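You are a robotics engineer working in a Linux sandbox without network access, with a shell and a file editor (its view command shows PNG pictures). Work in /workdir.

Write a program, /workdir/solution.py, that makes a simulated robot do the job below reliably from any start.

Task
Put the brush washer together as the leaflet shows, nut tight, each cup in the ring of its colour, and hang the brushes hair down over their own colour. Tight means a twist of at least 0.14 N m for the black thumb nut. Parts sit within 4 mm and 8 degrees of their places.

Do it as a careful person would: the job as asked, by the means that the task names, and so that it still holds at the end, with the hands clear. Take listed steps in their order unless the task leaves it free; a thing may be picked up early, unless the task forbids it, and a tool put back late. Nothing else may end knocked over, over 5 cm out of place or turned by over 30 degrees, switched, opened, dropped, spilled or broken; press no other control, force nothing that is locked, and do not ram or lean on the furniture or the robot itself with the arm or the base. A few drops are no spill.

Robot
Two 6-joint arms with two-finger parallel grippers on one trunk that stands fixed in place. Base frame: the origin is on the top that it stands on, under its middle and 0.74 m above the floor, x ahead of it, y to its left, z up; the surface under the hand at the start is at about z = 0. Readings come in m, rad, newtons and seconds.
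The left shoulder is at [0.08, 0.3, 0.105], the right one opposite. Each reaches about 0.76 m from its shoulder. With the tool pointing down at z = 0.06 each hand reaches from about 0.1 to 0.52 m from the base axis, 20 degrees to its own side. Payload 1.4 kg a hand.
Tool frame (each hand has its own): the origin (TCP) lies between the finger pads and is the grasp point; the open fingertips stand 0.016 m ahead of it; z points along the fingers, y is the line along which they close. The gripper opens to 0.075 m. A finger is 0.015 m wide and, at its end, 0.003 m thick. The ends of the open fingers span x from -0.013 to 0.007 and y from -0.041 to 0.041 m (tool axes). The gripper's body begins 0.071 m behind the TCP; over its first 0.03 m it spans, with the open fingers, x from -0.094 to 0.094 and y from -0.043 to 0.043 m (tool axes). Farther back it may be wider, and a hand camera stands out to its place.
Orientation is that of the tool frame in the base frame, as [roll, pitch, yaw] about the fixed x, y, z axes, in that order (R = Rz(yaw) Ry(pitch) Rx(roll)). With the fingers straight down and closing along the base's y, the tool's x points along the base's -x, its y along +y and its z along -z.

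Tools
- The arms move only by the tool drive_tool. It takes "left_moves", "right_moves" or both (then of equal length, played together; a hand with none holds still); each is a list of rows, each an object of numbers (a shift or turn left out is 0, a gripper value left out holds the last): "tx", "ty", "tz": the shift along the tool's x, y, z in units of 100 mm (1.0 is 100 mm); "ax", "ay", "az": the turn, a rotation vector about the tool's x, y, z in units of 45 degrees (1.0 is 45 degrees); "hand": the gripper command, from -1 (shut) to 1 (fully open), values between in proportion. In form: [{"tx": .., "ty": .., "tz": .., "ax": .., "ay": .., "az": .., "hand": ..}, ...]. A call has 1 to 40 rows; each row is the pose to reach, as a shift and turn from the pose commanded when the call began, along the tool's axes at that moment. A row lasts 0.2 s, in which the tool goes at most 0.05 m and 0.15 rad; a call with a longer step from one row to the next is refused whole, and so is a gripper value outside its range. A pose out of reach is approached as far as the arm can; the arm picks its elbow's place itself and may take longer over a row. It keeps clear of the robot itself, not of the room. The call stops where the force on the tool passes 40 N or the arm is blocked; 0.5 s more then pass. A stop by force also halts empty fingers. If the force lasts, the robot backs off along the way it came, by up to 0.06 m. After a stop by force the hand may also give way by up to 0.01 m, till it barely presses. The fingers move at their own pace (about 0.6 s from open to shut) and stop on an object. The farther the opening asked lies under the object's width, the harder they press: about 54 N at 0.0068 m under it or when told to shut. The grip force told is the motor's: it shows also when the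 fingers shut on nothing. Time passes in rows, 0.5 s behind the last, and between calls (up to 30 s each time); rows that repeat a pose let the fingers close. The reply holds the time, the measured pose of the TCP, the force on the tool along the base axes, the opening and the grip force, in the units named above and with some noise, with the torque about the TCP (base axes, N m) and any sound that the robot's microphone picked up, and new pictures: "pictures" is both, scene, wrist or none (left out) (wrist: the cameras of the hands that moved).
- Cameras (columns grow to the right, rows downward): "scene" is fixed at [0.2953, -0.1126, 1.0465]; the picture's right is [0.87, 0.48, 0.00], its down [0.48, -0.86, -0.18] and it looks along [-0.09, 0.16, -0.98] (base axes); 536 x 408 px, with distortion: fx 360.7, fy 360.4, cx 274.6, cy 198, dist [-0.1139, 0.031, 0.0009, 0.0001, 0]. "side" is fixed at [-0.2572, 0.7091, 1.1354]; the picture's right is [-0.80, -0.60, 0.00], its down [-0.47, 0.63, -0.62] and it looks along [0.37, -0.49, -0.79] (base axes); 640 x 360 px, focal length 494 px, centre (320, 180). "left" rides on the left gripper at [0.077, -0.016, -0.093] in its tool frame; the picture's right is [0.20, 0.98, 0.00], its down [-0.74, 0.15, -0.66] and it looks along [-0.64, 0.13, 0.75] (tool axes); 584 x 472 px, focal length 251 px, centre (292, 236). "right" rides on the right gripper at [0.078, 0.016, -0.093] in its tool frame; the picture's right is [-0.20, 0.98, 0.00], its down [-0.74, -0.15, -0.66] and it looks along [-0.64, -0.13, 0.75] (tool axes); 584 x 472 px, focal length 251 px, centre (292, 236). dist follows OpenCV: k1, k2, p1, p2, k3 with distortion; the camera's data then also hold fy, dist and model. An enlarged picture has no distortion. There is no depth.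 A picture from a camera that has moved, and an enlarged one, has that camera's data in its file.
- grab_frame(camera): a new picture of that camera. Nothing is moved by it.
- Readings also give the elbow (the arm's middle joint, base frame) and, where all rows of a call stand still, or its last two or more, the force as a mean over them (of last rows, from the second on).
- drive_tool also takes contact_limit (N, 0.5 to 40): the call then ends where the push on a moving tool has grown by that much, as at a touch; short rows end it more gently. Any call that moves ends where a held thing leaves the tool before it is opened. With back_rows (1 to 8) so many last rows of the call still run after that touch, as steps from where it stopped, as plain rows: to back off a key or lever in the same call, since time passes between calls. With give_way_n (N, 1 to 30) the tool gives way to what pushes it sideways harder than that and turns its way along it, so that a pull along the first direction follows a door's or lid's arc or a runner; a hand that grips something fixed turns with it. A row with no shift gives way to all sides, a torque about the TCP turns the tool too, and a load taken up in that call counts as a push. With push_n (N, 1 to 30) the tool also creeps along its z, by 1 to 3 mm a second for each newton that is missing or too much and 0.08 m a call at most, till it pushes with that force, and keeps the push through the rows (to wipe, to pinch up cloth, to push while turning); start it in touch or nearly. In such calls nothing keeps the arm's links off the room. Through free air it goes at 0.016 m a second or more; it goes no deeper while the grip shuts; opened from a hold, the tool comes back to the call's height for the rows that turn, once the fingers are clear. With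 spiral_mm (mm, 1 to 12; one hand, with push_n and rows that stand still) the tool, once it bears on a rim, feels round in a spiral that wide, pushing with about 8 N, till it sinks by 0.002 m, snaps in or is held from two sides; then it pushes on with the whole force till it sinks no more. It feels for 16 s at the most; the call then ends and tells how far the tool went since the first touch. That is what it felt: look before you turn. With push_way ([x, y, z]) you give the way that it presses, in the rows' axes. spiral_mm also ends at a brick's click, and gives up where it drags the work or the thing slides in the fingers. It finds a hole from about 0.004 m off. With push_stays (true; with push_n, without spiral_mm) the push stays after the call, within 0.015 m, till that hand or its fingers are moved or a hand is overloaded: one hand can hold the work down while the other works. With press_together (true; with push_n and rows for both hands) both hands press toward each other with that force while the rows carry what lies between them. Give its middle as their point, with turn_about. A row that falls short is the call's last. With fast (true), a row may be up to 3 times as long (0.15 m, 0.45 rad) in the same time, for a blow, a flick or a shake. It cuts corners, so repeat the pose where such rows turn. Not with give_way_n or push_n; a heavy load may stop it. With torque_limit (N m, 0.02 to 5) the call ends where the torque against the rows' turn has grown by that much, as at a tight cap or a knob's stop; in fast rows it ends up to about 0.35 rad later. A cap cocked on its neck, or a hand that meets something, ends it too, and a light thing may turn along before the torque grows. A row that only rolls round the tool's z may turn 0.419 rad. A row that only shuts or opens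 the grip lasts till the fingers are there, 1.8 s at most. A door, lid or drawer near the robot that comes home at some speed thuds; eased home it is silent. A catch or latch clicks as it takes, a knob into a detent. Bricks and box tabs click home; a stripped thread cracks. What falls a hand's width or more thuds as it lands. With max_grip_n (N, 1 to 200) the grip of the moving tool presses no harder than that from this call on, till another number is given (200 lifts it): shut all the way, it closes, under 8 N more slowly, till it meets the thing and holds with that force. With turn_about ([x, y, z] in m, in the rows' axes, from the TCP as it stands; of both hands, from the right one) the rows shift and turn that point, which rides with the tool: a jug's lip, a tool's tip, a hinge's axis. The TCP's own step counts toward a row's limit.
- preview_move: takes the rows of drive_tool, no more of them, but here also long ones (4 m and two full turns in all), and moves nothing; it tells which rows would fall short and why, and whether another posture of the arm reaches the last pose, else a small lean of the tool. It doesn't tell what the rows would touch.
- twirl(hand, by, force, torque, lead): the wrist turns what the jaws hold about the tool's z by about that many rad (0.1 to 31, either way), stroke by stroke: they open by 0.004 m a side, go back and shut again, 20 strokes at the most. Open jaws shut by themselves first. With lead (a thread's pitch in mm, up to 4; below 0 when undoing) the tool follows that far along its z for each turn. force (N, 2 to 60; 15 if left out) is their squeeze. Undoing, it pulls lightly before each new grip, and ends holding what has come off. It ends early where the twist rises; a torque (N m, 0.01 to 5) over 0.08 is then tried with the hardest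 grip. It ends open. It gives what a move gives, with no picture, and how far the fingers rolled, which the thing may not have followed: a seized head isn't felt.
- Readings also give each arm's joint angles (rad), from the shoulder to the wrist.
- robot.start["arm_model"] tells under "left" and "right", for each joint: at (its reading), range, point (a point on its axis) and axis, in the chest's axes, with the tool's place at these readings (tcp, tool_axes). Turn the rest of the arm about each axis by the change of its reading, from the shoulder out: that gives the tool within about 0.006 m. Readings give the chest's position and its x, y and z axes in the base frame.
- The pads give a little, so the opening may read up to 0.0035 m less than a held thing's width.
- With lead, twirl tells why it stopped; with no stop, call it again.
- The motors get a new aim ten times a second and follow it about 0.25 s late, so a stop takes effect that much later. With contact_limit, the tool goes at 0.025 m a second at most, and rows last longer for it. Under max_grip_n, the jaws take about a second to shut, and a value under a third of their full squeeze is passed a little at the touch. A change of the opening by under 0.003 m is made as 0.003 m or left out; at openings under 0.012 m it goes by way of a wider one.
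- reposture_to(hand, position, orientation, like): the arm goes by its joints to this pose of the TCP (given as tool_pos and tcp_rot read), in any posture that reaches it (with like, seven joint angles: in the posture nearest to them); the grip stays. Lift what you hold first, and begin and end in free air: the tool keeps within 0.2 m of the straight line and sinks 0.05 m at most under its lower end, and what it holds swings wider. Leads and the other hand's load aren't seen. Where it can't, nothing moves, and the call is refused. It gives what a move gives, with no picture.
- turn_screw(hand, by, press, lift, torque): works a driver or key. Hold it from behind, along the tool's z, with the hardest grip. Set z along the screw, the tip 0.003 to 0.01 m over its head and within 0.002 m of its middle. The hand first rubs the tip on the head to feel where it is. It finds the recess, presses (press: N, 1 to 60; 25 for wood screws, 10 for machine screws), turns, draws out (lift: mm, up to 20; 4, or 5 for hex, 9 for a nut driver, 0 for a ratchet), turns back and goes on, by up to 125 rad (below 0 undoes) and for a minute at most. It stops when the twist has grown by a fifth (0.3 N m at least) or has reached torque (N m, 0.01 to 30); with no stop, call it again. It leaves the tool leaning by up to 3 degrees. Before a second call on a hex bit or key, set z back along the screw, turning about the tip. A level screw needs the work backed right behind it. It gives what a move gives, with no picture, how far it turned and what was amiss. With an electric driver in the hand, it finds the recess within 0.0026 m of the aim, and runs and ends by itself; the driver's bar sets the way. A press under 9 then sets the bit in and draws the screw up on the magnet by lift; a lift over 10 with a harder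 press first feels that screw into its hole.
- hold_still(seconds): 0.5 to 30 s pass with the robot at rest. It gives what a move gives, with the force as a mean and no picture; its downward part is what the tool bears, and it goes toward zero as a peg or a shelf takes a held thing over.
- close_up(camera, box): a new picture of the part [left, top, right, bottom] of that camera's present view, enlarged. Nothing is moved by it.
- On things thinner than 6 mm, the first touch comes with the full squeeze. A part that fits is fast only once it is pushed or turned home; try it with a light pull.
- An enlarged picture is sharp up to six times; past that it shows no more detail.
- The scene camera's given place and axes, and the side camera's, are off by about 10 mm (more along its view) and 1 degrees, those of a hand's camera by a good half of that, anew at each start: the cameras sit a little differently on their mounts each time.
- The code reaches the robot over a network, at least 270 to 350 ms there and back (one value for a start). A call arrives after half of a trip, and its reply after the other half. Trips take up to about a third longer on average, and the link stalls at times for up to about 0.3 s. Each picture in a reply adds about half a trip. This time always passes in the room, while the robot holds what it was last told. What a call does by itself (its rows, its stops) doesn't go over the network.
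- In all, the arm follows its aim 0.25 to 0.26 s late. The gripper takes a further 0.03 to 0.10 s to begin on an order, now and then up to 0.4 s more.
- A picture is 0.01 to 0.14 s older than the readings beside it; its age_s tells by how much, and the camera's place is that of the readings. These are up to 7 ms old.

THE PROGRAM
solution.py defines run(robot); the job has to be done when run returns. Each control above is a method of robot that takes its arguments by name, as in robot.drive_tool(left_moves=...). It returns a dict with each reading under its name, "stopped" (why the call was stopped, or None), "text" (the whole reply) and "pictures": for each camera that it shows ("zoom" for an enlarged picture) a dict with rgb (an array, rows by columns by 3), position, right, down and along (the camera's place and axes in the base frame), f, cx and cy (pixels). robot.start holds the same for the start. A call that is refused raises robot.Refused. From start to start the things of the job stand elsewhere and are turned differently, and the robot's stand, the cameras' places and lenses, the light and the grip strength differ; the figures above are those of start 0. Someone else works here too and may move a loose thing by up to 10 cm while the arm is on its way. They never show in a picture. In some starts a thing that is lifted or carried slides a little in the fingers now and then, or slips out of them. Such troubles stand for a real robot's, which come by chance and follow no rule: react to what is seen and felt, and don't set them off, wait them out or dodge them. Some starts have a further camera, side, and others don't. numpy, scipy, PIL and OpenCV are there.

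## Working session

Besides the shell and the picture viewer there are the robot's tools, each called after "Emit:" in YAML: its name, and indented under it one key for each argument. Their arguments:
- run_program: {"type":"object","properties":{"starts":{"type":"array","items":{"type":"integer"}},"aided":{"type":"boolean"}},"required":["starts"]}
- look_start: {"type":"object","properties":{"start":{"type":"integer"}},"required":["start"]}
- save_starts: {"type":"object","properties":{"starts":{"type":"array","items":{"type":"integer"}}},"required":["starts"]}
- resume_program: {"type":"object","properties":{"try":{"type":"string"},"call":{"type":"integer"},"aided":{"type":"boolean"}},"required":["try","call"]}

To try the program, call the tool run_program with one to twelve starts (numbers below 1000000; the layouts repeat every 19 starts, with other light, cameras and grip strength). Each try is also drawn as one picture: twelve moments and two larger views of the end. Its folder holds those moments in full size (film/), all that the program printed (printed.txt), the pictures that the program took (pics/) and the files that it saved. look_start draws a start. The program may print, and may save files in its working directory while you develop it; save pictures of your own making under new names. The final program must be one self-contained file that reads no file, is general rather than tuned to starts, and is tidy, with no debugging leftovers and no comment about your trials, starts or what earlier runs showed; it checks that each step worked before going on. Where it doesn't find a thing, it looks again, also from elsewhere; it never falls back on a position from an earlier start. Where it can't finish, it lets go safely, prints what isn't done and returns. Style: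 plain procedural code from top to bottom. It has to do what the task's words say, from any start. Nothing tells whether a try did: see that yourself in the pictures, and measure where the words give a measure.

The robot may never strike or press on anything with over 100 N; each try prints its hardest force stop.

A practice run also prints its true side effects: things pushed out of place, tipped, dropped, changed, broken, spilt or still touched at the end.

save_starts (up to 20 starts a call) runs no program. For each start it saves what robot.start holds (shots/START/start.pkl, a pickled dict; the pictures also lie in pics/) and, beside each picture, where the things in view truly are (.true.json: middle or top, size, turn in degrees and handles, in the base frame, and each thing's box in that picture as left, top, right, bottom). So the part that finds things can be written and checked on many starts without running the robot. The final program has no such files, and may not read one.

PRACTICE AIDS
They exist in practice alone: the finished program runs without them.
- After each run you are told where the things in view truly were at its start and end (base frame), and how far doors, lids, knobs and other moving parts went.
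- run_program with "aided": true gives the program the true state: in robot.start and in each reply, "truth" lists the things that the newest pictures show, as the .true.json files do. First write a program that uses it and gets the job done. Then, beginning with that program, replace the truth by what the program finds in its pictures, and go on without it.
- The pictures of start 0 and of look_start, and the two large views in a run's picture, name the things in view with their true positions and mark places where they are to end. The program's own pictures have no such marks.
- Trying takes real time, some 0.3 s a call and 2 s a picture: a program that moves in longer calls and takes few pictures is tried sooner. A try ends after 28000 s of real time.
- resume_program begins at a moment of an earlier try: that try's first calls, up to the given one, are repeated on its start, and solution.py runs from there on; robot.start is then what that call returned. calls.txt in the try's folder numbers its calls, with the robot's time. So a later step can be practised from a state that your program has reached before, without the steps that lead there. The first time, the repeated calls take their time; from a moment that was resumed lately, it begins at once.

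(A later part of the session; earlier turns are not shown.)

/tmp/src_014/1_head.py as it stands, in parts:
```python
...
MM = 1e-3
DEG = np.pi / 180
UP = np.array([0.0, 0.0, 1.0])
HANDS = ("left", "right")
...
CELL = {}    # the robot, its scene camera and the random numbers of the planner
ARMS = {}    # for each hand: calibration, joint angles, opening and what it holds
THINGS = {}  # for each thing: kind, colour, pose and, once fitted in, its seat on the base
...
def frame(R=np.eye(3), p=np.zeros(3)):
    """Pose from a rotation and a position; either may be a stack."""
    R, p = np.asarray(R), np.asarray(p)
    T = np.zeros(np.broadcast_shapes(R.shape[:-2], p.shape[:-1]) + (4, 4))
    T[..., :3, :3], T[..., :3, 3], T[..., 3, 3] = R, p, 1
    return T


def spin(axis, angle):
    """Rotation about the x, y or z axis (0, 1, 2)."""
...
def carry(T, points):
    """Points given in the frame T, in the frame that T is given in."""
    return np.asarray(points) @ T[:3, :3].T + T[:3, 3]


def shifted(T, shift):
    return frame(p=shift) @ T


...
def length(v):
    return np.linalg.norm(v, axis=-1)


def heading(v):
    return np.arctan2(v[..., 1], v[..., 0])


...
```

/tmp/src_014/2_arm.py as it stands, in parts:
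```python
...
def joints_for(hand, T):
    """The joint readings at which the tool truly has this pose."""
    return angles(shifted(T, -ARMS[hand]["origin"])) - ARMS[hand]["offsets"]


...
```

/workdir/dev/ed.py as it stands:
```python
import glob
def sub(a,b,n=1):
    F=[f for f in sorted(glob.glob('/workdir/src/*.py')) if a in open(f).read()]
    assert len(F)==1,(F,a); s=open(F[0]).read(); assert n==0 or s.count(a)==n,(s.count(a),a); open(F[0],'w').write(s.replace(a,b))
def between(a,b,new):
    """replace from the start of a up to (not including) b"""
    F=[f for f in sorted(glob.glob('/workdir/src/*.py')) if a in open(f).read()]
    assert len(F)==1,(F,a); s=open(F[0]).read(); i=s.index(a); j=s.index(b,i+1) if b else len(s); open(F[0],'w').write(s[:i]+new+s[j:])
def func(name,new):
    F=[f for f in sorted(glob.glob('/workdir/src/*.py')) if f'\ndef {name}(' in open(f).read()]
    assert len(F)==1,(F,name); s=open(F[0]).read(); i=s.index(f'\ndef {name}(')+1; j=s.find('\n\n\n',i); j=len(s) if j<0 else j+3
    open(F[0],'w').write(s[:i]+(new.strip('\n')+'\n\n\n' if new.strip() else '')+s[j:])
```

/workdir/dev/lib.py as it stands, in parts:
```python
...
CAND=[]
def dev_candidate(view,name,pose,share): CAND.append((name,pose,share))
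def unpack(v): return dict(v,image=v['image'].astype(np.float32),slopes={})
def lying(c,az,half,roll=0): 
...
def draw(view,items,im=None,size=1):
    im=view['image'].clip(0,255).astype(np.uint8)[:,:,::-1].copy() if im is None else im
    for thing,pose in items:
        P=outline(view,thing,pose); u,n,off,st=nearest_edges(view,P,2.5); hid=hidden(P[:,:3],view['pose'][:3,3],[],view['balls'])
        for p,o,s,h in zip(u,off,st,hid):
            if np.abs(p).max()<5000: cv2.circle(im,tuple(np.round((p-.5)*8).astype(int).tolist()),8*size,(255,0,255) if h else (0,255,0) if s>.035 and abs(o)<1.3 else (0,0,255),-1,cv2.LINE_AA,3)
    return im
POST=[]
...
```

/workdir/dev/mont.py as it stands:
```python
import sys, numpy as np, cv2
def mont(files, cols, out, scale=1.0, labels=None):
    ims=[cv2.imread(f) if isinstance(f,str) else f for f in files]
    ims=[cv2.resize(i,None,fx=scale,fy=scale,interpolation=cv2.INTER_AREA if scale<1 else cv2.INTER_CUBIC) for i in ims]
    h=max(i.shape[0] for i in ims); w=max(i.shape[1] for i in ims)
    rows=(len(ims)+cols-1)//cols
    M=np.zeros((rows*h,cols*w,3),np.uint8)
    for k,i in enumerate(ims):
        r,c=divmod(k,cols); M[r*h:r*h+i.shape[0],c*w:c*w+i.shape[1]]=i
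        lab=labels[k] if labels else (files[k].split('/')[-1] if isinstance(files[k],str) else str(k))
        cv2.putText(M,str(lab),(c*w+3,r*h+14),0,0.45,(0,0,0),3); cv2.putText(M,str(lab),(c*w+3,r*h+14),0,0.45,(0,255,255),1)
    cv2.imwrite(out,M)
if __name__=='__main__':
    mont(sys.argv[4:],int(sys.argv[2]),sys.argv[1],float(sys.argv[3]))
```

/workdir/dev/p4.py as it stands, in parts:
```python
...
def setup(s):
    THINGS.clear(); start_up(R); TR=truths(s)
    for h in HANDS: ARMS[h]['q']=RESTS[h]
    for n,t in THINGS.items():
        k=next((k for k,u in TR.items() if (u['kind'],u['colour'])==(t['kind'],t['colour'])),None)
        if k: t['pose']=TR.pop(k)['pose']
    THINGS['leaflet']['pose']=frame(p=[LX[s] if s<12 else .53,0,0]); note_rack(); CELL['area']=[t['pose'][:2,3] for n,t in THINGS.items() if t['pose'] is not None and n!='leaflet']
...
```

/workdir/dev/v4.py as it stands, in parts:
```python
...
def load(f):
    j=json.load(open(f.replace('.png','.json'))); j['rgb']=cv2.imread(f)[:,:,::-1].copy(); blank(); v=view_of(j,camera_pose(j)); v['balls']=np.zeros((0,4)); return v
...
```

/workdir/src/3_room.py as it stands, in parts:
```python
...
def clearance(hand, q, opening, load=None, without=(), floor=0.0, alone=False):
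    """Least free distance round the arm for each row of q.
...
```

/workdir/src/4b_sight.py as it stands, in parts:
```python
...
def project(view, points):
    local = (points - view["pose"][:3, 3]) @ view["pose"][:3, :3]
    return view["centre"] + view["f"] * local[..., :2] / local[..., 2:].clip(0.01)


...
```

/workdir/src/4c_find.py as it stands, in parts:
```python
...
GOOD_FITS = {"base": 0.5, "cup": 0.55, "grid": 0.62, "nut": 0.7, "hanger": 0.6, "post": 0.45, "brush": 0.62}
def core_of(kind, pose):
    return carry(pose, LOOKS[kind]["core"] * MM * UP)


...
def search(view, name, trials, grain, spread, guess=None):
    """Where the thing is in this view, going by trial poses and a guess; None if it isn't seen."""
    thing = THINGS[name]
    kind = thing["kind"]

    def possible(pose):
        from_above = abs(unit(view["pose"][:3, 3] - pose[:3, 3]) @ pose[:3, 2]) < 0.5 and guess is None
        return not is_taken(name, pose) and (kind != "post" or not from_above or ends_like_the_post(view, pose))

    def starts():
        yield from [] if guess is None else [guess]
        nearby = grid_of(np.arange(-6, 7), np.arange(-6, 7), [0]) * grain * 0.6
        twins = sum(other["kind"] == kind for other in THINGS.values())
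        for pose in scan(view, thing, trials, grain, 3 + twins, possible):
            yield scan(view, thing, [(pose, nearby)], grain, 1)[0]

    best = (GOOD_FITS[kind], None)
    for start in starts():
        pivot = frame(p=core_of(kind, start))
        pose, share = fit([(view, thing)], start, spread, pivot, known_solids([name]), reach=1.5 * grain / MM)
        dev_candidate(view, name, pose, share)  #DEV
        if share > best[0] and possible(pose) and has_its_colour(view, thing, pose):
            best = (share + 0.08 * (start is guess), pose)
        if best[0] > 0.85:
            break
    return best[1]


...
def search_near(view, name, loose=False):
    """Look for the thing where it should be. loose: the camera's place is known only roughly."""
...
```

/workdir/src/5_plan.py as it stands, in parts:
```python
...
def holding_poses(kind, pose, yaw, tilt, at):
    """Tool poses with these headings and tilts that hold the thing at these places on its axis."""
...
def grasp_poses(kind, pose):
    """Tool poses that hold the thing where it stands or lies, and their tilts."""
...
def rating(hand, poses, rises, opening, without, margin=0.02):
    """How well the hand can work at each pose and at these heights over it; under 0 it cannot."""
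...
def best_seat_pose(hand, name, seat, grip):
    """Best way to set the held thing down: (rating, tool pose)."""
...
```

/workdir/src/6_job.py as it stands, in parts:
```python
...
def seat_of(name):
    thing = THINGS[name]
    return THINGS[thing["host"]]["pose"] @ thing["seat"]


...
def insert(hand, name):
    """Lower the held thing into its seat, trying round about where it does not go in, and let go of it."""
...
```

View /workdir/start0/pics/000_side.png

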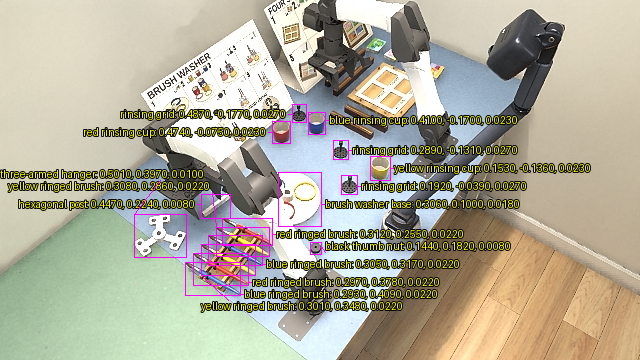

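```bash
cd /workdir; ls runs/021_start2 | head -50; cat dev/v6.py; grep -h -E "align|TROUBLE|hover|Trace|missing" runs/021_start*/log.txt | cut -c1-200 | head -70; cat dev/p4.py
```

```text
calls.txt
cands.txt
film
film.png
log.txt
pics
printed.txt
replies.txt
s0013_survey.pkl
s0031_hover.pkl
s0033_hover.pkl
s0035_hover.pkl
s0037_hover.pkl
s0039_hover.pkl
s0041_hover.pkl
s0043_hover.pkl
s0045_hover.pkl
s0047_hover.pkl
solution.py
truth.txt
v0013_survey.jpg
v0017_fingers.jpg
v0019_solve.jpg
v0021_solve.jpg
v0023_solve.jpg
v0025_solve.jpg
v0027_solve.jpg
import sys; sys.path.insert(0,'/workdir/dev')
from lib import *
import re
new_cup=cup_outline
def old_cup(eye, thing):
    colour = thing["colour"]
    p=np.vstack([rim(eye, 25, 45, 45, colour + " on white", 40, hollow=True), rim(eye, 27, 0, 44.6, colour, 40), flanks(eye, [(4, 27), (43, 27)], colour, 8)])
    return p[p[:,2]>14] if thing['seated'] else p
def any_cup(eye, thing):
    colour = thing["colour"]
    p=np.vstack([rim(eye, 25, 45, 45, "any", 40, hollow=True), rim(eye, 27, 0, 44.6, colour, 40), flanks(eye, [(4, 27), (43, 27)], colour, 8)])
    return p[p[:,2]>14] if thing['seated'] else p
for f in sorted(glob.glob('/workdir/runs/014_start[01]/s*.pkl')):
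    d=pickle.load(open(f,'rb'))
    if 'pose' not in d or 'name' not in d: continue
    name=d['name']
    if not(name=='base' or name.endswith('cup') and not name.startswith('grid')): continue
    THINGS.clear(); THINGS.update(d['THINGS']); ARMS.update(d['ARMS']); CELL['rack']=d['rack']
    v=unpack(d['view']); out=[]
    for fn in (old_cup,new_cup,any_cup):
        OUTLINES['cup']=fn
        p,s=fit([(v,THINGS[name])],d['pose'],[3,3,1,.3,.3,2*(name=='base')],solids=known_solids([name]))
        out+=[round(s,2),(p-d['pose'])[:3,3]/MM]
    print(f[-24:],name,sum(t['seated'] for t in THINGS.values()),*out)
[13 10s cpu14] survey missing []
[29 70s cpu17] align [19.5  3.9  0.   0.  -0.  -0.3]
[13 10s cpu14] survey missing []
[29 68s cpu17] align [ 4.6 -8.2 -0.   0.   0.  -0.7]
[13 10s cpu14] survey missing []
[30 72s cpu17] align [-5.7 -9.4 -0.   0.  -0.   0.1]
[13 10s cpu12] survey missing []
[30 69s cpu15] align [-10.9  32.3   0.    0.    0.   -0. ]
[13 10s cpu14] survey missing []
[29 66s cpu17] align [-15.7  24.5   0.    0.1   0.   -0.6]
[13 10s cpu14] survey missing []
[29 68s cpu17] align [ 8.2 -4.   0.   0.  -0.  -1. ]
from lib import *
import lib
exec(open('/workdir/src/6_job.py').read(),lib.__dict__)
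from lib import *
lib.dev_note=lambda *a,**k: None
class R: start=pickle.load(open('/workdir/shots/0/start.pkl','rb'))
LX=[.52,.50,.52,.545,.505,.50,.535,.56,.53,.55,.535,.525]
def setup(s):
    THINGS.clear(); start_up(R); TR=truths(s)
    for h in HANDS: ARMS[h]['q']=RESTS[h]
    for n,t in THINGS.items():
        k=next((k for k,u in TR.items() if (u['kind'],u['colour'])==(t['kind'],t['colour'])),None)
        if k: t['pose']=TR.pop(k)['pose']
    THINGS['leaflet']['pose']=frame(p=[LX[s] if s<12 else .53,0,0]); note_rack(); CELL['area']=[t['pose'][:2,3] for n,t in THINGS.items() if t['pose'] is not None and n!='leaflet']
if __name__=='__main__':
  for s in map(int,sys.argv[1:]):
    setup(s)
    for n,t in THINGS.items():
        if not t['host']: continue
        S=seat_of(n)
        if t['kind']=='brush':
            poses,tilts=grasp_poses('brush',t['pose']); G=np.linalg.inv(poses)@t['pose']
            pick=rating('left',poses,(0,.025,HOVER),.024,[n])
            seat=[np.array([best_seat_pose(h,n,S,g)[0] for g in G]) for h in HANDS]
            f=lambda a:' '.join(''.join('.' if x<=0 else str(min(9,int(x*10))) for x in r) for r in a.reshape(2,-1,2).transpose(0,2,1).reshape(4,-1))
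            print(s,n,(S[:2,3]*1000).round(),'cam to', ['handle' if g[0,2]>0 else 'tip' for g in G[[14,48]]]); print('  pick ',f(pick)); print('  left ',f(seat[0])); print('  right',f(seat[1]))
        t.update(pose=S,seated=True)
```

```bash
cd /workdir/dev; export OMP_NUM_THREADS=1; cat > v7.py <<'EOF'
from lib import *
import lib
def true_of(truth,th,pose):
    mid = dict(base=18, cup=22.5, grid=27, post=63, hanger=10, nut=8, brush=85)[th['kind']]
    c = carry(pose, mid * MM * UP); key = th['kind']
    T = [t for t in truth if key in t['name'].split()[-1] and (not th['colour'] or th['colour'] in t['name'])]
    if not T: return None
    P=[np.array(t['centre']) for t in T]; k=np.argmin([length(p-c) for p in P]); return c-P[k],T[k]
kinds=sys.argv[1].split(',')
for f in sorted(glob.glob('/workdir/runs/021_start*/s*_hover.pkl')):
    d=pickle.load(open(f,'rb')); name=d['name']
    THINGS.clear(); THINGS.update(d['THINGS']); ARMS.update(d['ARMS']); CELL['rack']=d['rack']
    th=THINGS[name]
    if th['kind'] not in kinds: continue
    v=unpack(d['view']); CAND.clear(); POST.clear(); t=time.time()
    p=search_near(v,name)
    e=None if p is None else true_of(d['truth'],th,p)
    print(f[18:-10],name,round(d['tilt']/DEG) if abs(d['tilt'])<2 else d['tilt'],[round(c[2],2) for c in CAND],None if e is None else (e[0]@p[:3,:3]/MM).round(1),'' if e is None else (e[0]/MM).round(1),[list(x) for x in POST][:1],'%.1fs'%(time.time()-t))
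EOF
timeout 500 python3 v7.py post,brush,nut | sed 's/np.float32//g; s/np.float64//g'
```

```text
start13/s0031 post 20 [(0.9)] [-1.6 -1.2  1.2] [ 1.5 -1.3  1.2] [[(0.02), (0.04)]] 0.0s
start13/s0033 post 45 [(0.39), (0.84), (0.84), (0.35)] [-2.7 -1.7 -0.1] [ 2.7 -0.1  1.7] [[(0.02), (0.03)]] 0.3s
start13/s0035 post -30 [(0.86)] [-0.9 -1.3  2.7] [ 0.6 -2.7  1.3] [[(0.02), (0.09)]] 0.0s
start13/s0037 post 15 [(0.92)] [-0.8 -1.2  2.2] [ 0.7 -2.2  1.2] [[(0.02), (0.05)]] 0.0s
start13/s0039 post 30 [(0.41), (0.89)] [-2.7 -1.6  0.1] [ 2.7 -0.3  1.6] [[(0.02), (0.03)]] 0.1s
start13/s0041 first red brush 45 [(0.91)] [-3.6  1.4  1.1] [-0.4 -3.8 -1.4] [] 0.0s
start13/s0043 nut 0 [(0.87)] [ 0.2 -5.5  0.4] [ 0.2 -5.5  0.4] [] 0.0s
start2/s0031 post -20 [(0.8)] [-1.2 -0.3  0.7] [ 1.2 -0.5  0.3] [[(0.03), (0.13)]] 0.0s
start2/s0033 post 45 [(0.83)] [-1.8 -0.5  1. ] [ 1.9 -0.7  0.5] [[(0.05), (0.02)]] 0.0s
start2/s0035 post 30 [(0.81)] [-0.5 -0.9  1.8] [ 0.8 -1.7  0.9] [[(0.05), (0.03)]] 0.0s
start2/s0037 post 0 [(0.89)] [-0.4 -0.9  1.4] [ 0.6 -1.4  0.9] [[(0.03), (0.12)]] 0.0s
start2/s0039 post 40 [(0.88)] [-0.8 -1.   2.2] [ 1.1 -2.1  1. ] [[(0.05), (0.03)]] 0.0s
start2/s0041 first blue brush 40 [(0.94)] [1.  0.7 0.4] [-0.5  1.  -0.7] [] 0.0s
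start2/s0043 second yellow brush -10 [(0.93)] [-0.1  1.6  1.4] [-1.4 -0.1 -1.6] [] 0.0s
start2/s0045 first red brush -20 [(0.95)] [-0.5  1.4  0.6] [-0.6 -0.5 -1.4] [] 0.0s
start2/s0047 nut 24 [(0.29), (0.65)] None  [] 0.1s
start4/s0032 post 35 [(0.84)] [ 0.5 -0.4  5.1] [ 0.5 -5.1  0.4] [[(0.04), (0.03)]] 0.0s
start4/s0034 post 35 [(0.81)] [-0.8 -0.4  3.6] [ 1.5 -3.4  0.4] [[(0.04), (0.02)]] 0.0s
start4/s0036 post 45 [(0.86)] [ 0.6 -0.7  5.7] [ 0.6 -5.7  0.7] [[(0.04), (0.03)]] 0.0s
start4/s0038 post 5 [(0.71), (0.72)] [-0.1 -0.7  1.5] [ 0.4 -1.4  0.7] [[(0.05), (0.09)]] 0.1s
start4/s0040 post 35 [(0.83)] [-1.1 -1.4  3.2] [ 1.7 -2.9  1.4] [[(0.04), (0.03)]] 0.0s
start4/s0042 second yellow brush 40 [(0.87)] [-2.4  1.4  2.4] [-1.9 -2.9 -1.4] [] 0.0s
start4/s0044 first red brush -25 [(0.99)] [-4.   3.3  1.7] [-0.9 -4.3 -3.3] [] 0.0s
start4/s0046 nut 32 [(0.23), (0.7)] [ 5.8 -6.9  0.5] [ 5.8 -6.9  0.5] [] 0.1s
start5/s0032 post 35 [(0.84)] [0.2 0.8 1.8] [ 0.1 -1.8 -0.8] [[(0.03), (0.02)]] 0.0s
start5/s0034 post 35 [(0.84)] [0.4 0.8 2.3] [ 0.  -2.3 -0.8] [[(0.03), (0.02)]] 0.0s
start5/s0036 post 40 [(0.84)] [-0.8  0.3  1.2] [ 1.  -1.  -0.3] [[(0.03), (0.03)]] 0.0s
start5/s0038 post 5 [(0.86)] [0.3 0.2 1.3] [-0.  -1.3 -0.2] [[(0.03), (0.08)]] 0.0s
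start5/s0040 post 0 [(0.92)] [ 0.3 -0.2  1.4] [-0.  -1.4  0.2] [[(0.02), (0.05)]] 0.0s
start5/s0042 first blue brush 10 [(0.41), (0.94)] [ 1.3  2.6 -0.3] [ 0.4  1.3 -2.6] [] 0.1s
start5/s0044 second yellow brush 0 [(0.96)] [1.1 3.7 0.7] [-0.6  1.2 -3.7] [] 0.0s
start5/s0046 first red brush -5 [(0.91)] [0.5 3.7 1.7] [-1.7  0.7 -3.7] [] 0.0s
start5/s0048 nut 32 [(0.87)] [-0.5 -1.1 -0.2] [-0.5 -1.1 -0.2] [] 0.0s
start7/s0031 post 30 [(0.88)] [-2.4 -1.7  2.4] [ 3.1 -1.3  1.7] [[(0.02), (0.01)]] 0.0s
start7/s0033 post -15 [(0.89)] [-2.9 -2.   1.6] [ 3.2 -0.4  2. ] [[(0.03), (0.13)]] 0.0s
start7/s0035 post 30 [(0.84)] [-3.4 -1.6  1.2] [3.6 0.2 1.6] [[(0.02), (0.01)]] 0.0s
start7/s0037 post -30 [(0.85)] [-4.3 -1.9 -0.1] [4.  1.8 1.9] [[(0.02), (0.13)]] 0.0s
start7/s0039 post 35 [(0.87)] [-2.  -1.4  2.5] [ 2.8 -1.6  1.4] [[(0.02), (0.01)]] 0.0s
start7/s0041 first blue brush 5 [(0.96)] [ 1.2  0.7 -1.6] [ 1.2  1.5 -0.7] [] 0.0s
start7/s0043 first red brush -20 [(0.99)] [-0.   0.8  0.6] [-0.6 -0.2 -0.8] [] 0.0s
start7/s0045 nut 32 [(0.64), (0.64)] None  [] 0.1s
start8/s0031 post 40 [(0.82)] [3.  1.3 1.2] [-2.6 -2.  -1.3] [[(0.06), (0.02)]] 0.0s
start8/s0033 post 10 [(0.91)] [3.7 0.7 1.8] [-3.  -2.8 -0.7] [[(0.05), (0.05)]] 0.0s
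start8/s0035 post 15 [(0.92)] [2.2 0.1 0.6] [-1.9 -1.2 -0.1] [[(0.05), (0.05)]] 0.0s
start8/s0037 post 15 [(0.9)] [2.5 0.1 0.4] [-2.3 -1.1 -0.1] [[(0.06), (0.02)]] 0.0s
start8/s0039 post 10 [(0.86)] [3.4 0.8 1.5] [-2.8 -2.5 -0.8] [[(0.05), (0.05)]] 0.0s
start8/s0041 first blue brush -15 [(1.0)] [-2.   2.1  4.6] [-4.9 -1.2 -2.1] [] 0.0s
start8/s0043 second yellow brush -15 [(0.97)] [-2.1  2.5  5. ] [-5.3 -1.3 -2.5] [] 0.0s
start8/s0045 first red brush 10 [(0.96)] [-4.   1.8  2.3] [-2.9 -3.5 -1.8] [] 0.0s
start8/s0047 nut -12 [(0.98)] [-3.  -5.5  0.4] [-3.1 -5.5  0.4] [] 0.0s
```

```bash
cd /workdir/dev; export OMP_NUM_THREADS=1; cat > v8.py <<'EOF'
from lib import *
ims=[]
for f in ['021_start2/s0047','021_start4/s0046','021_start7/s0045','021_start5/s0048']:
    d=pickle.load(open(f'/workdir/runs/{f}_hover.pkl','rb')); name=d['name']
    THINGS.clear(); THINGS.update(d['THINGS']); ARMS.update(d['ARMS']); CELL['rack']=d['rack']
    v=unpack(d['view']); CAND.clear(); search_near(v,name)
    b=max(CAND,key=lambda c:c[2]); im=draw(v,[(THINGS[name],b[1])]); c=project(v,core_of('nut',b[1])).astype(int).clip(100,[484,372])
    ims.append(cv2.resize(im[c[1]-100:c[1]+100,c[0]-100:c[0]+100],None,fx=2,fy=2,interpolation=cv2.INTER_CUBIC))
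cv2.imwrite('/workdir/view/a.png',np.vstack([np.hstack(ims[:2]),np.hstack(ims[2:])]))
EOF
timeout 100 python3 v8.py; grep -h " post " /workdir/runs/02*/cands.txt /workdir/runs/01[0-5]*/cands.txt | grep "^13 " | awk '{print $3}' | sort -n | tr '\n' ' '
```

```text
0.3 0.3 0.34 0.34 0.34 0.44 0.44 0.45 0.45 0.51 0.52 0.52 0.52 0.59 0.59 0.6 0.61 0.62 0.65 0.66 0.7 0.7 0.84 0.84 0.85 0.85 0.87 0.89 0.89 0.9 0.9 0.92 0.92 
```

View /workdir/view/a.png

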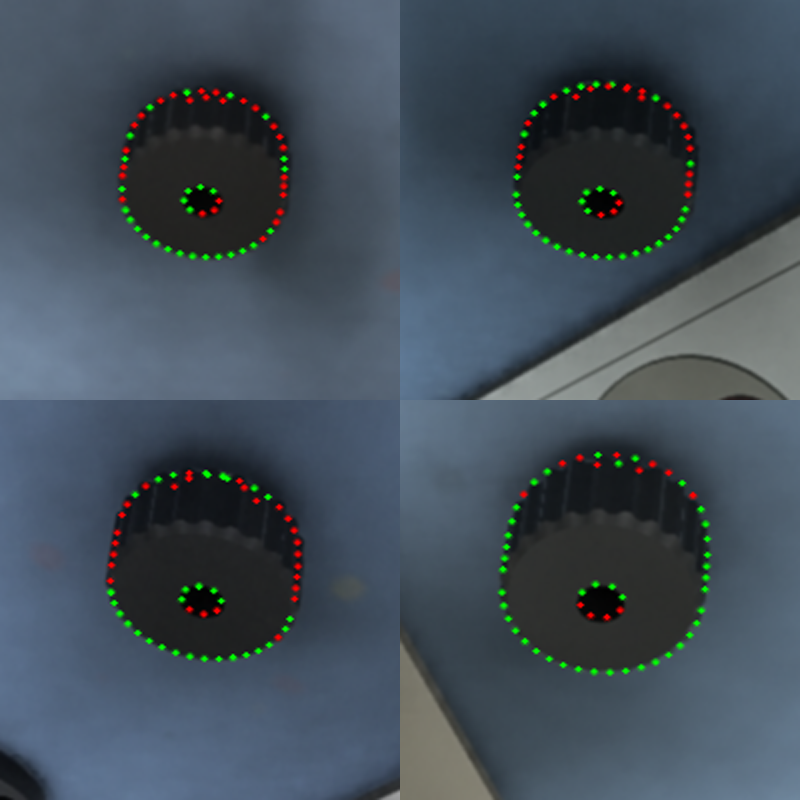

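```bash
cd /workdir/dev; export OMP_NUM_THREADS=1; cat > /tmp/e.py <<'EOF'
import sys; sys.path.insert(0,'/workdir/dev')
from ed import *
sub('    best = (GOOD_FITS[kind], None)\n','    best = (GOOD_FITS[kind] if guess is None else 0.52, None)\n')
EOF
python3 /tmp/e.py; cat p5.py; timeout 300 python3 p4.py 2 5 | cut -c1-130
```

```text
from p4 import *
setup(2)
for n,t in THINGS.items():
    if not t['host']: continue
    S=seat_of(n)
    if t['kind']=='brush':
        sc,h,g=best_grasp(n,t['pose'],None); T=t['pose']@np.linalg.inv(g); print(sc,h,np.degrees(np.arcsin(-T[2,0])),t['pose'][:3,3],t['pose'][:3,2])
        poses,tilts=grasp_poses('brush',t['pose'])
        for k in range(34,68,4):
            q=np.array([joints_for('left',shifted(poses[k],r*UP)) for r in (0,.025,.065)])
            print(round(tilts[k]/DEG),q[0],joint_room(q),clearance('left',np.nan_to_num(q),.024,without=[n],alone=True)*1000)
        ARMS[h].update(holds=n,grip=g); t['pose']=None
        try: print(relay_spot(h,n,S))
        except Trouble as e: print(e)
        print(np.array(CELL['area']).round(2).tolist())
        break
    t.update(pose=S,seated=True)
2 first blue brush [383.  96.] cam to ['tip', 'handle']
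  pick  ................. ................. ..14631.......... .................
  left  99999999......... 999999995........ ..........0489999 .........69999965
  right 9999999994....... 99999999992...... ........167403455 ........16..2540.
2 second blue brush [383. 126.] cam to ['tip', 'handle']
  pick  .012............. 5555671.......... ..246677899988765 .0001122445567788
  left  99999999......... 999999999........ ........269999988 ........267668888
  right 4766667766....... 57898777762...... ................. .................
2 first red brush [319. 165.] cam to ['tip', 'handle']
  pick  ................. ................. ..1467789830..... .001121..........
  left  999999960........ 999999996........ ........169999999 ........169999996
  right 9999999997....... 99999999996...... ...........3663.. ...........34....
2 second red brush [293. 150.] cam to ['tip', 'handle']
  pick  ................. ................. ..246778950...... .00111...........
  left  99999995......... 999999994........ ........269999997 ........268888765
  right 9999999994....... 99999999994...... ..........6997500 ..........6860.00
2 first yellow brush [317.  60.] cam to ['tip', 'handle']
  pick  ................. ................. ..146882......... .0...............
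  left  999999995........ 9999999996....... .........03699999 .........45689998
  right 999999999........ 99999999990...... ........269999866 ........269964566
2 second yellow brush [291.  75.] cam to ['tip', 'handle']
  pick  ................. ................. ..146751......... .................
  left  999999993........ 9999999992....... .........69999999 .........69999975
  right 999999999........ 99999999990...... ..........3799999 ..........3799961
5 first blue brush [329.  29.] cam to ['tip', 'handle']
  pick  ................. ................. ..14677882....... .0010............
  left  999999992........ 999999999........ ...........389999 ........169999854
  right 999999999........ 9999999998....... ........269999985 ........269997896
5 second blue brush [332.  58.] cam to ['tip', 'handle']
  pick  ................. ................. ..14677882....... .000.............
  left  999999994........ 999999999........ .........58999999 ..........5999997
  right 776666776........ 9999877776....... ................. ............17962
5 first red brush [272. 103.] cam to ['tip', 'handle']
  pick  .00.............. ................. ..146778999988765 .0011223455677888
  left  99999996......... 999999996........ ........169999999 ........169999986
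  right 999999999........ 99999999990...... ...........467899 ...........367872
5 second red brush [244.  90.] cam to ['tip', 'handle']
  pick  ................. ................. ..146774......... .................
  left  99999985......... 999999984........ .........26999987 .........66688876
  right 999999999........ 99999999990...... .........29999999 .........29999740
5 first yellow brush [261.  -2.] cam to ['tip', 'handle']
  pick  ................. ................. ..146999999888765 .00112234543333..
  left  999999996........ 9999999998....... ...........389998 ........169997555
  right 999999997........ 99999999981...... ........269999999 ........269999888
5 second yellow brush [236.  16.] cam to ['tip', 'handle']
  pick  ................. ................. ..136884......... .0...............
  left  999999994........ 9999999994....... ..........7999999 ..........7999997
  right 999999997........ 99999999961...... .........49999999 .........69999974
```

```bash
cd /workdir/dev; export OMP_NUM_THREADS=1; cat > p6.py <<'EOF'
from p4 import *
for s in map(int,sys.argv[1:]):
    setup(s); out=[]
    for n,t in THINGS.items():
        if not t['host']: continue
        S=seat_of(n)
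        if t['kind']=='brush':
            P=t['pose']; poses,tilts=grasp_poses('brush',P); G=np.linalg.inv(poses)@P
            picks={}
            for lean in (0,15,-15,30,-30):
                D=P@frame(spin(2,lean*DEG))@np.linalg.inv(P); away=D[:3,2]
                for h in HANDS:
                    sc=np.min([rating(h,shifted(D@poses,r*away),(0,),.024,[n]) for r in (0,.025,.055)],0); picks[lean,h]=sc
            any_=np.max(list(picks.values()),0)>0
            seat=np.zeros(len(G)); best={}
            for h in HANDS:
                ok=np.max([v for k,v in picks.items() if k[1]==h],0)>0
                seat=np.array([min(1,best_seat_pose(h,n,S,g)[0]) if o else 0 for g,o in zip(G,ok)]).clip(0)
                for (lean,hh),v in picks.items():
                    if hh==h: best[abs(lean)]=max(best.get(abs(lean),0),(v.clip(0)*seat).max())
            out.append('/'.join('%d'%(best[k]*99) for k in (0,15,30)))
        t.update(pose=S,seated=True)
    print(s,out,flush=True)
EOF
(timeout 550 python3 p6.py 2 4 5 7 0 1 3 6 8 9 > /tmp/a.txt &  timeout 550 python3 p6.py 13 16 18 10 11 12 14 15 17 > /tmp/b.txt; wait); cat /tmp/a.txt /tmp/b.txt
```

```text
2 ['0/0/11', '91/80/69', '51/78/66', '35/73/55', '0/0/17', '0/2/52']
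4 ['81/66/59', '0/0/21', '93/80/68', '0/3/17', '79/78/80', '8/74/45']
5 ['0/20/46', '12/65/52', '93/80/80', '0/0/31', '79/66/60', '0/0/6']
7 ['1/40/52', '85/82/80', '9/22/11', '90/77/80', '0/4/35', '89/79/80']
0 ['81/66/55', '89/77/62', '92/76/50', '89/78/57', '80/73/65', '92/79/52']
1 ['81/65/56', '91/77/65', '92/76/51', '89/78/52', '78/61/64', '83/82/78']
3 ['80/78/47', '80/80/52', '86/77/54', '85/79/61', '85/77/80', '92/78/80']
6 ['80/58/54', '89/77/80', '93/76/77', '91/78/58', '80/59/77', '92/79/58']
8 ['69/58/58', '89/80/80', '91/82/77', '92/78/64', '80/58/67', '91/79/53']
9 ['80/73/54', '85/82/78', '88/79/50', '87/78/51', '81/76/59', '93/79/80']
13 ['79/73/50', '0/0/33', '93/80/80', '0/0/0', '79/77/80', '0/79/17']
16 ['1/31/38', '54/77/52', '88/78/78', '6/28/48', '82/67/53', '0/11/40']
18 ['80/78/37', '82/81/46', '0/10/48', '89/82/55', '71/67/50', '92/81/50']
10 ['78/58/54', '88/77/80', '92/77/67', '92/78/60', '78/73/71', '88/79/52']
11 ['80/58/52', '90/77/52', '92/76/47', '75/63/43', '80/58/34', '76/58/40']
12 ['74/66/55', '85/77/57', '83/76/55', '92/78/64', '81/72/68', '91/79/57']
14 ['66/58/53', '91/80/80', '89/76/71', '92/78/78', '81/58/59', '93/79/52']
15 ['81/81/55', '91/77/55', '92/78/54', '86/76/64', '79/73/72', '92/79/52']
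17 ['81/58/54', '85/81/77', '93/76/78', '87/78/64', '76/66/77', '88/79/52']
```

```bash
cd /workdir/dev; export OMP_NUM_THREADS=1; cat > p7.py <<'EOF'
from p4 import *
for s,idx in ((13,3),(5,5),(2,0)):
    setup(s); k=-1
    for n,t in THINGS.items():
        if not t['host']: continue
        S=seat_of(n)
        if t['kind']=='brush':
          k+=1
          if k==idx:
            P=t['pose']; print(s,n,P[:3,3],P[:3,2],S[:3,3])
            tl=np.arange(-10,46,5)*DEG
            for at in (.094,.132,.15):
              poses=holding_poses('brush',P,np.full(len(tl),heading(P[:3,2])+np.pi),tl,np.full(len(tl),at)); G=np.linalg.inv(poses)@P
              f=lambda r:''.join('.' if x<=0 else str(min(9,int(x*10))) for x in r)
              print(' at',at,'seat',f([best_seat_pose('left',n,S,g)[0] for g in G]),end=' | ')
              for lean in (-45,-30,-15,0,15,30,45):
                D=P@frame(spin(2,lean*DEG))@np.linalg.inv(P); away=D[:3,2]
                print(f(np.min([rating('left',shifted(D@poses,r*away),(0,),.024,[n]) for r in (0,.025,.055)],0)),end=' ')
              print()
            poses=holding_poses('brush',P,np.full(len(tl),heading(P[:3,2])+np.pi),tl,np.full(len(tl),.094))
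            for lean in (-30,0,30):
                D=P@frame(spin(2,lean*DEG))@np.linalg.inv(P)
                for j in (3,5,7):
                    q=np.array([joints_for('left',shifted(D@poses[j],r*D[:3,2])) for r in (0,.055)]); print('   ',lean,round(tl[j]/DEG),q[0],q[1],clearance('left',np.nan_to_num(q),.024,without=[n],alone=True)*1000)
        t.update(pose=S,seated=True)
EOF
timeout 550 python3 p7.py
```

```text
13 second red brush [0.3  0.35 0.02] [-0.98 -0.19  0.  ] [0.24 0.09 0.04]
 at 0.094 seat .....3999987 | ............ 00001....... 3442........ 661......... 630......... 554......... 13331....... 
 at 0.132 seat ....23799987 | ............ ............ ............ ............ ............ ............ ............ 
 at 0.15 seat ....33799963 | ............ 40.......... ............ ............ ............ ............ 1........... 
    -30 5 [-0.27 -0.12  2.41  1.01  0.51 -0.48] [-0.39 -0.12  2.21  1.28  0.48 -0.61] [-0.31 29.16]
    -30 15 [-0.36 -0.28  2.52  0.94  0.58 -0.5 ] [-0.49 -0.25  2.3   1.21  0.57 -0.64] [-1.6  20.62]
    -30 25 [-0.47 -0.44  2.63  0.89  0.67 -0.52] [-0.6  -0.39  2.4   1.16  0.67 -0.69] [-16.77   6.53]
    0 5 [ 0.19 -0.33  2.47  0.92  0.   -0.  ] [ 0.19 -0.38  2.27  1.16  0.   -0.  ] [-8.24 -0.24]
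    0 15 [ 0.19 -0.55  2.58  0.85  0.   -0.  ] [ 0.19 -0.58  2.37  1.09  0.   -0.  ] [-23.16  -3.43]
    0 25 [ 0.19 -0.79  2.69  0.8   0.   -0.  ] [ 0.19 -0.78  2.47  1.02  0.   -0.  ] [-34.98 -19.01]
    30 5 [ 0.65 -0.12  2.41  1.01 -0.51  0.48] [ 0.77 -0.12  2.21  1.27 -0.48  0.61] [-2.22  5.72]
    30 15 [ 0.74 -0.28  2.52  0.94 -0.58  0.49] [ 0.87 -0.26  2.31  1.21 -0.57  0.64] [-19.6   0.7]
    30 25 [ 0.85 -0.45  2.63  0.88 -0.66  0.51] [ 0.98 -0.39  2.4   1.16 -0.67  0.68] [-35.01 -17.86]
5 second yellow brush [0.31 0.28 0.02] [-0.99  0.1   0.  ] [0.24 0.02 0.04]
 at 0.094 seat .....7999999 | ............ 52.......... 7775........ 984......... 764......... 5543........ 12333....... 
 at 0.132 seat .....7999997 | ............ ............ ............ ............ ............ ............ ............ 
 at 0.15 seat .....7999963 | ............ ............ ............ ............ ............ ............ 1........... 
    -30 5 [-0.55 -0.11  2.4   1.    0.51 -0.47] [-0.67 -0.11  2.21  1.27  0.49 -0.6 ] [  4.1 -19.9]
    -30 15 [-0.64 -0.27  2.51  0.93  0.58 -0.47] [-0.76 -0.25  2.3   1.2   0.57 -0.62] [ -0.07 -10.58]
    -30 25 [-0.74 -0.44  2.63  0.86  0.66 -0.49] [-0.88 -0.39  2.4   1.14  0.67 -0.66] [-15.44   6.58]
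    0 5 [-0.1  -0.32  2.45  0.92 -0.    0.01] [-0.1  -0.37  2.26  1.16 -0.    0.01] [-4.79  2.18]
    0 15 [-0.1  -0.53  2.57  0.84 -0.    0.01] [-0.1  -0.56  2.36  1.08 -0.    0.01] [-19.88  -0.96]
    0 25 [-0.1  -0.76  2.68  0.79 -0.    0.01] [-0.1  -0.76  2.46  1.   -0.    0.01] [-31.96 -19.01]
    30 5 [ 0.35 -0.1   2.4   1.01 -0.51  0.48] [ 0.47 -0.1   2.2   1.27 -0.48  0.6 ] [2.03 8.58]
    30 15 [ 0.44 -0.26  2.51  0.93 -0.58  0.49] [ 0.56 -0.24  2.3   1.2  -0.57  0.63] [-15.35   4.12]
    30 25 [ 0.54 -0.43  2.62  0.87 -0.66  0.5 ] [ 0.68 -0.38  2.39  1.15 -0.67  0.67] [-30.74 -14.05]
2 first blue brush [0.3  0.32 0.02] [-1.   -0.02  0.  ] [0.38 0.1  0.04]
 at 0.094 seat .....0489999 | ............ 0011........ 440......... 31.......... 43.......... 0011........ ............ 
 at 0.132 seat ....69999965 | ............ ............ ............ ............ ............ ............ ............ 
 at 0.15 seat ....69998555 | ............ ............ ............ ............ ............ ............ ............ 
    -30 5 [-0.39 -0.17  2.45  0.99  0.51 -0.42] [-0.51 -0.17  2.26  1.26  0.49 -0.56] [ 0.12 20.47]
    -30 15 [-0.48 -0.35  2.56  0.92  0.58 -0.42] [-0.61 -0.32  2.35  1.2   0.57 -0.59] [-15.3    5.66]
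    -30 25 [-0.58 -0.53  2.67  0.88  0.66 -0.44] [-0.73 -0.46  2.44  1.16  0.67 -0.63] [-30.81  -8.71]
    0 5 [ 0.1  -0.35  2.48  0.93 -0.01  0.08] [ 0.1  -0.4   2.28  1.17 -0.01  0.08] [-14.88  -5.63]
    0 15 [ 0.12 -0.57  2.59  0.86 -0.03  0.1 ] [ 0.12 -0.59  2.38  1.1  -0.03  0.1 ] [-30.42  -9.18]
    0 25 [ 0.15 -0.81  2.69  0.82 -0.05  0.12] [ 0.15 -0.8   2.47  1.03 -0.05  0.12] [-43.1  -19.01]
    30 5 [ 0.55 -0.09  2.39  1.05 -0.49  0.56] [ 0.66 -0.09  2.19  1.3  -0.47  0.68] [ 0.14 11.78]
    30 15 [ 0.65 -0.24  2.5   0.98 -0.57  0.59] [ 0.77 -0.22  2.28  1.25 -0.56  0.73] [-14.84   7.89]
    30 25 [ 0.77 -0.39  2.6   0.93 -0.67  0.63] [ 0.89 -0.34  2.37  1.2  -0.66  0.78] [-30.32  -8.09]
```

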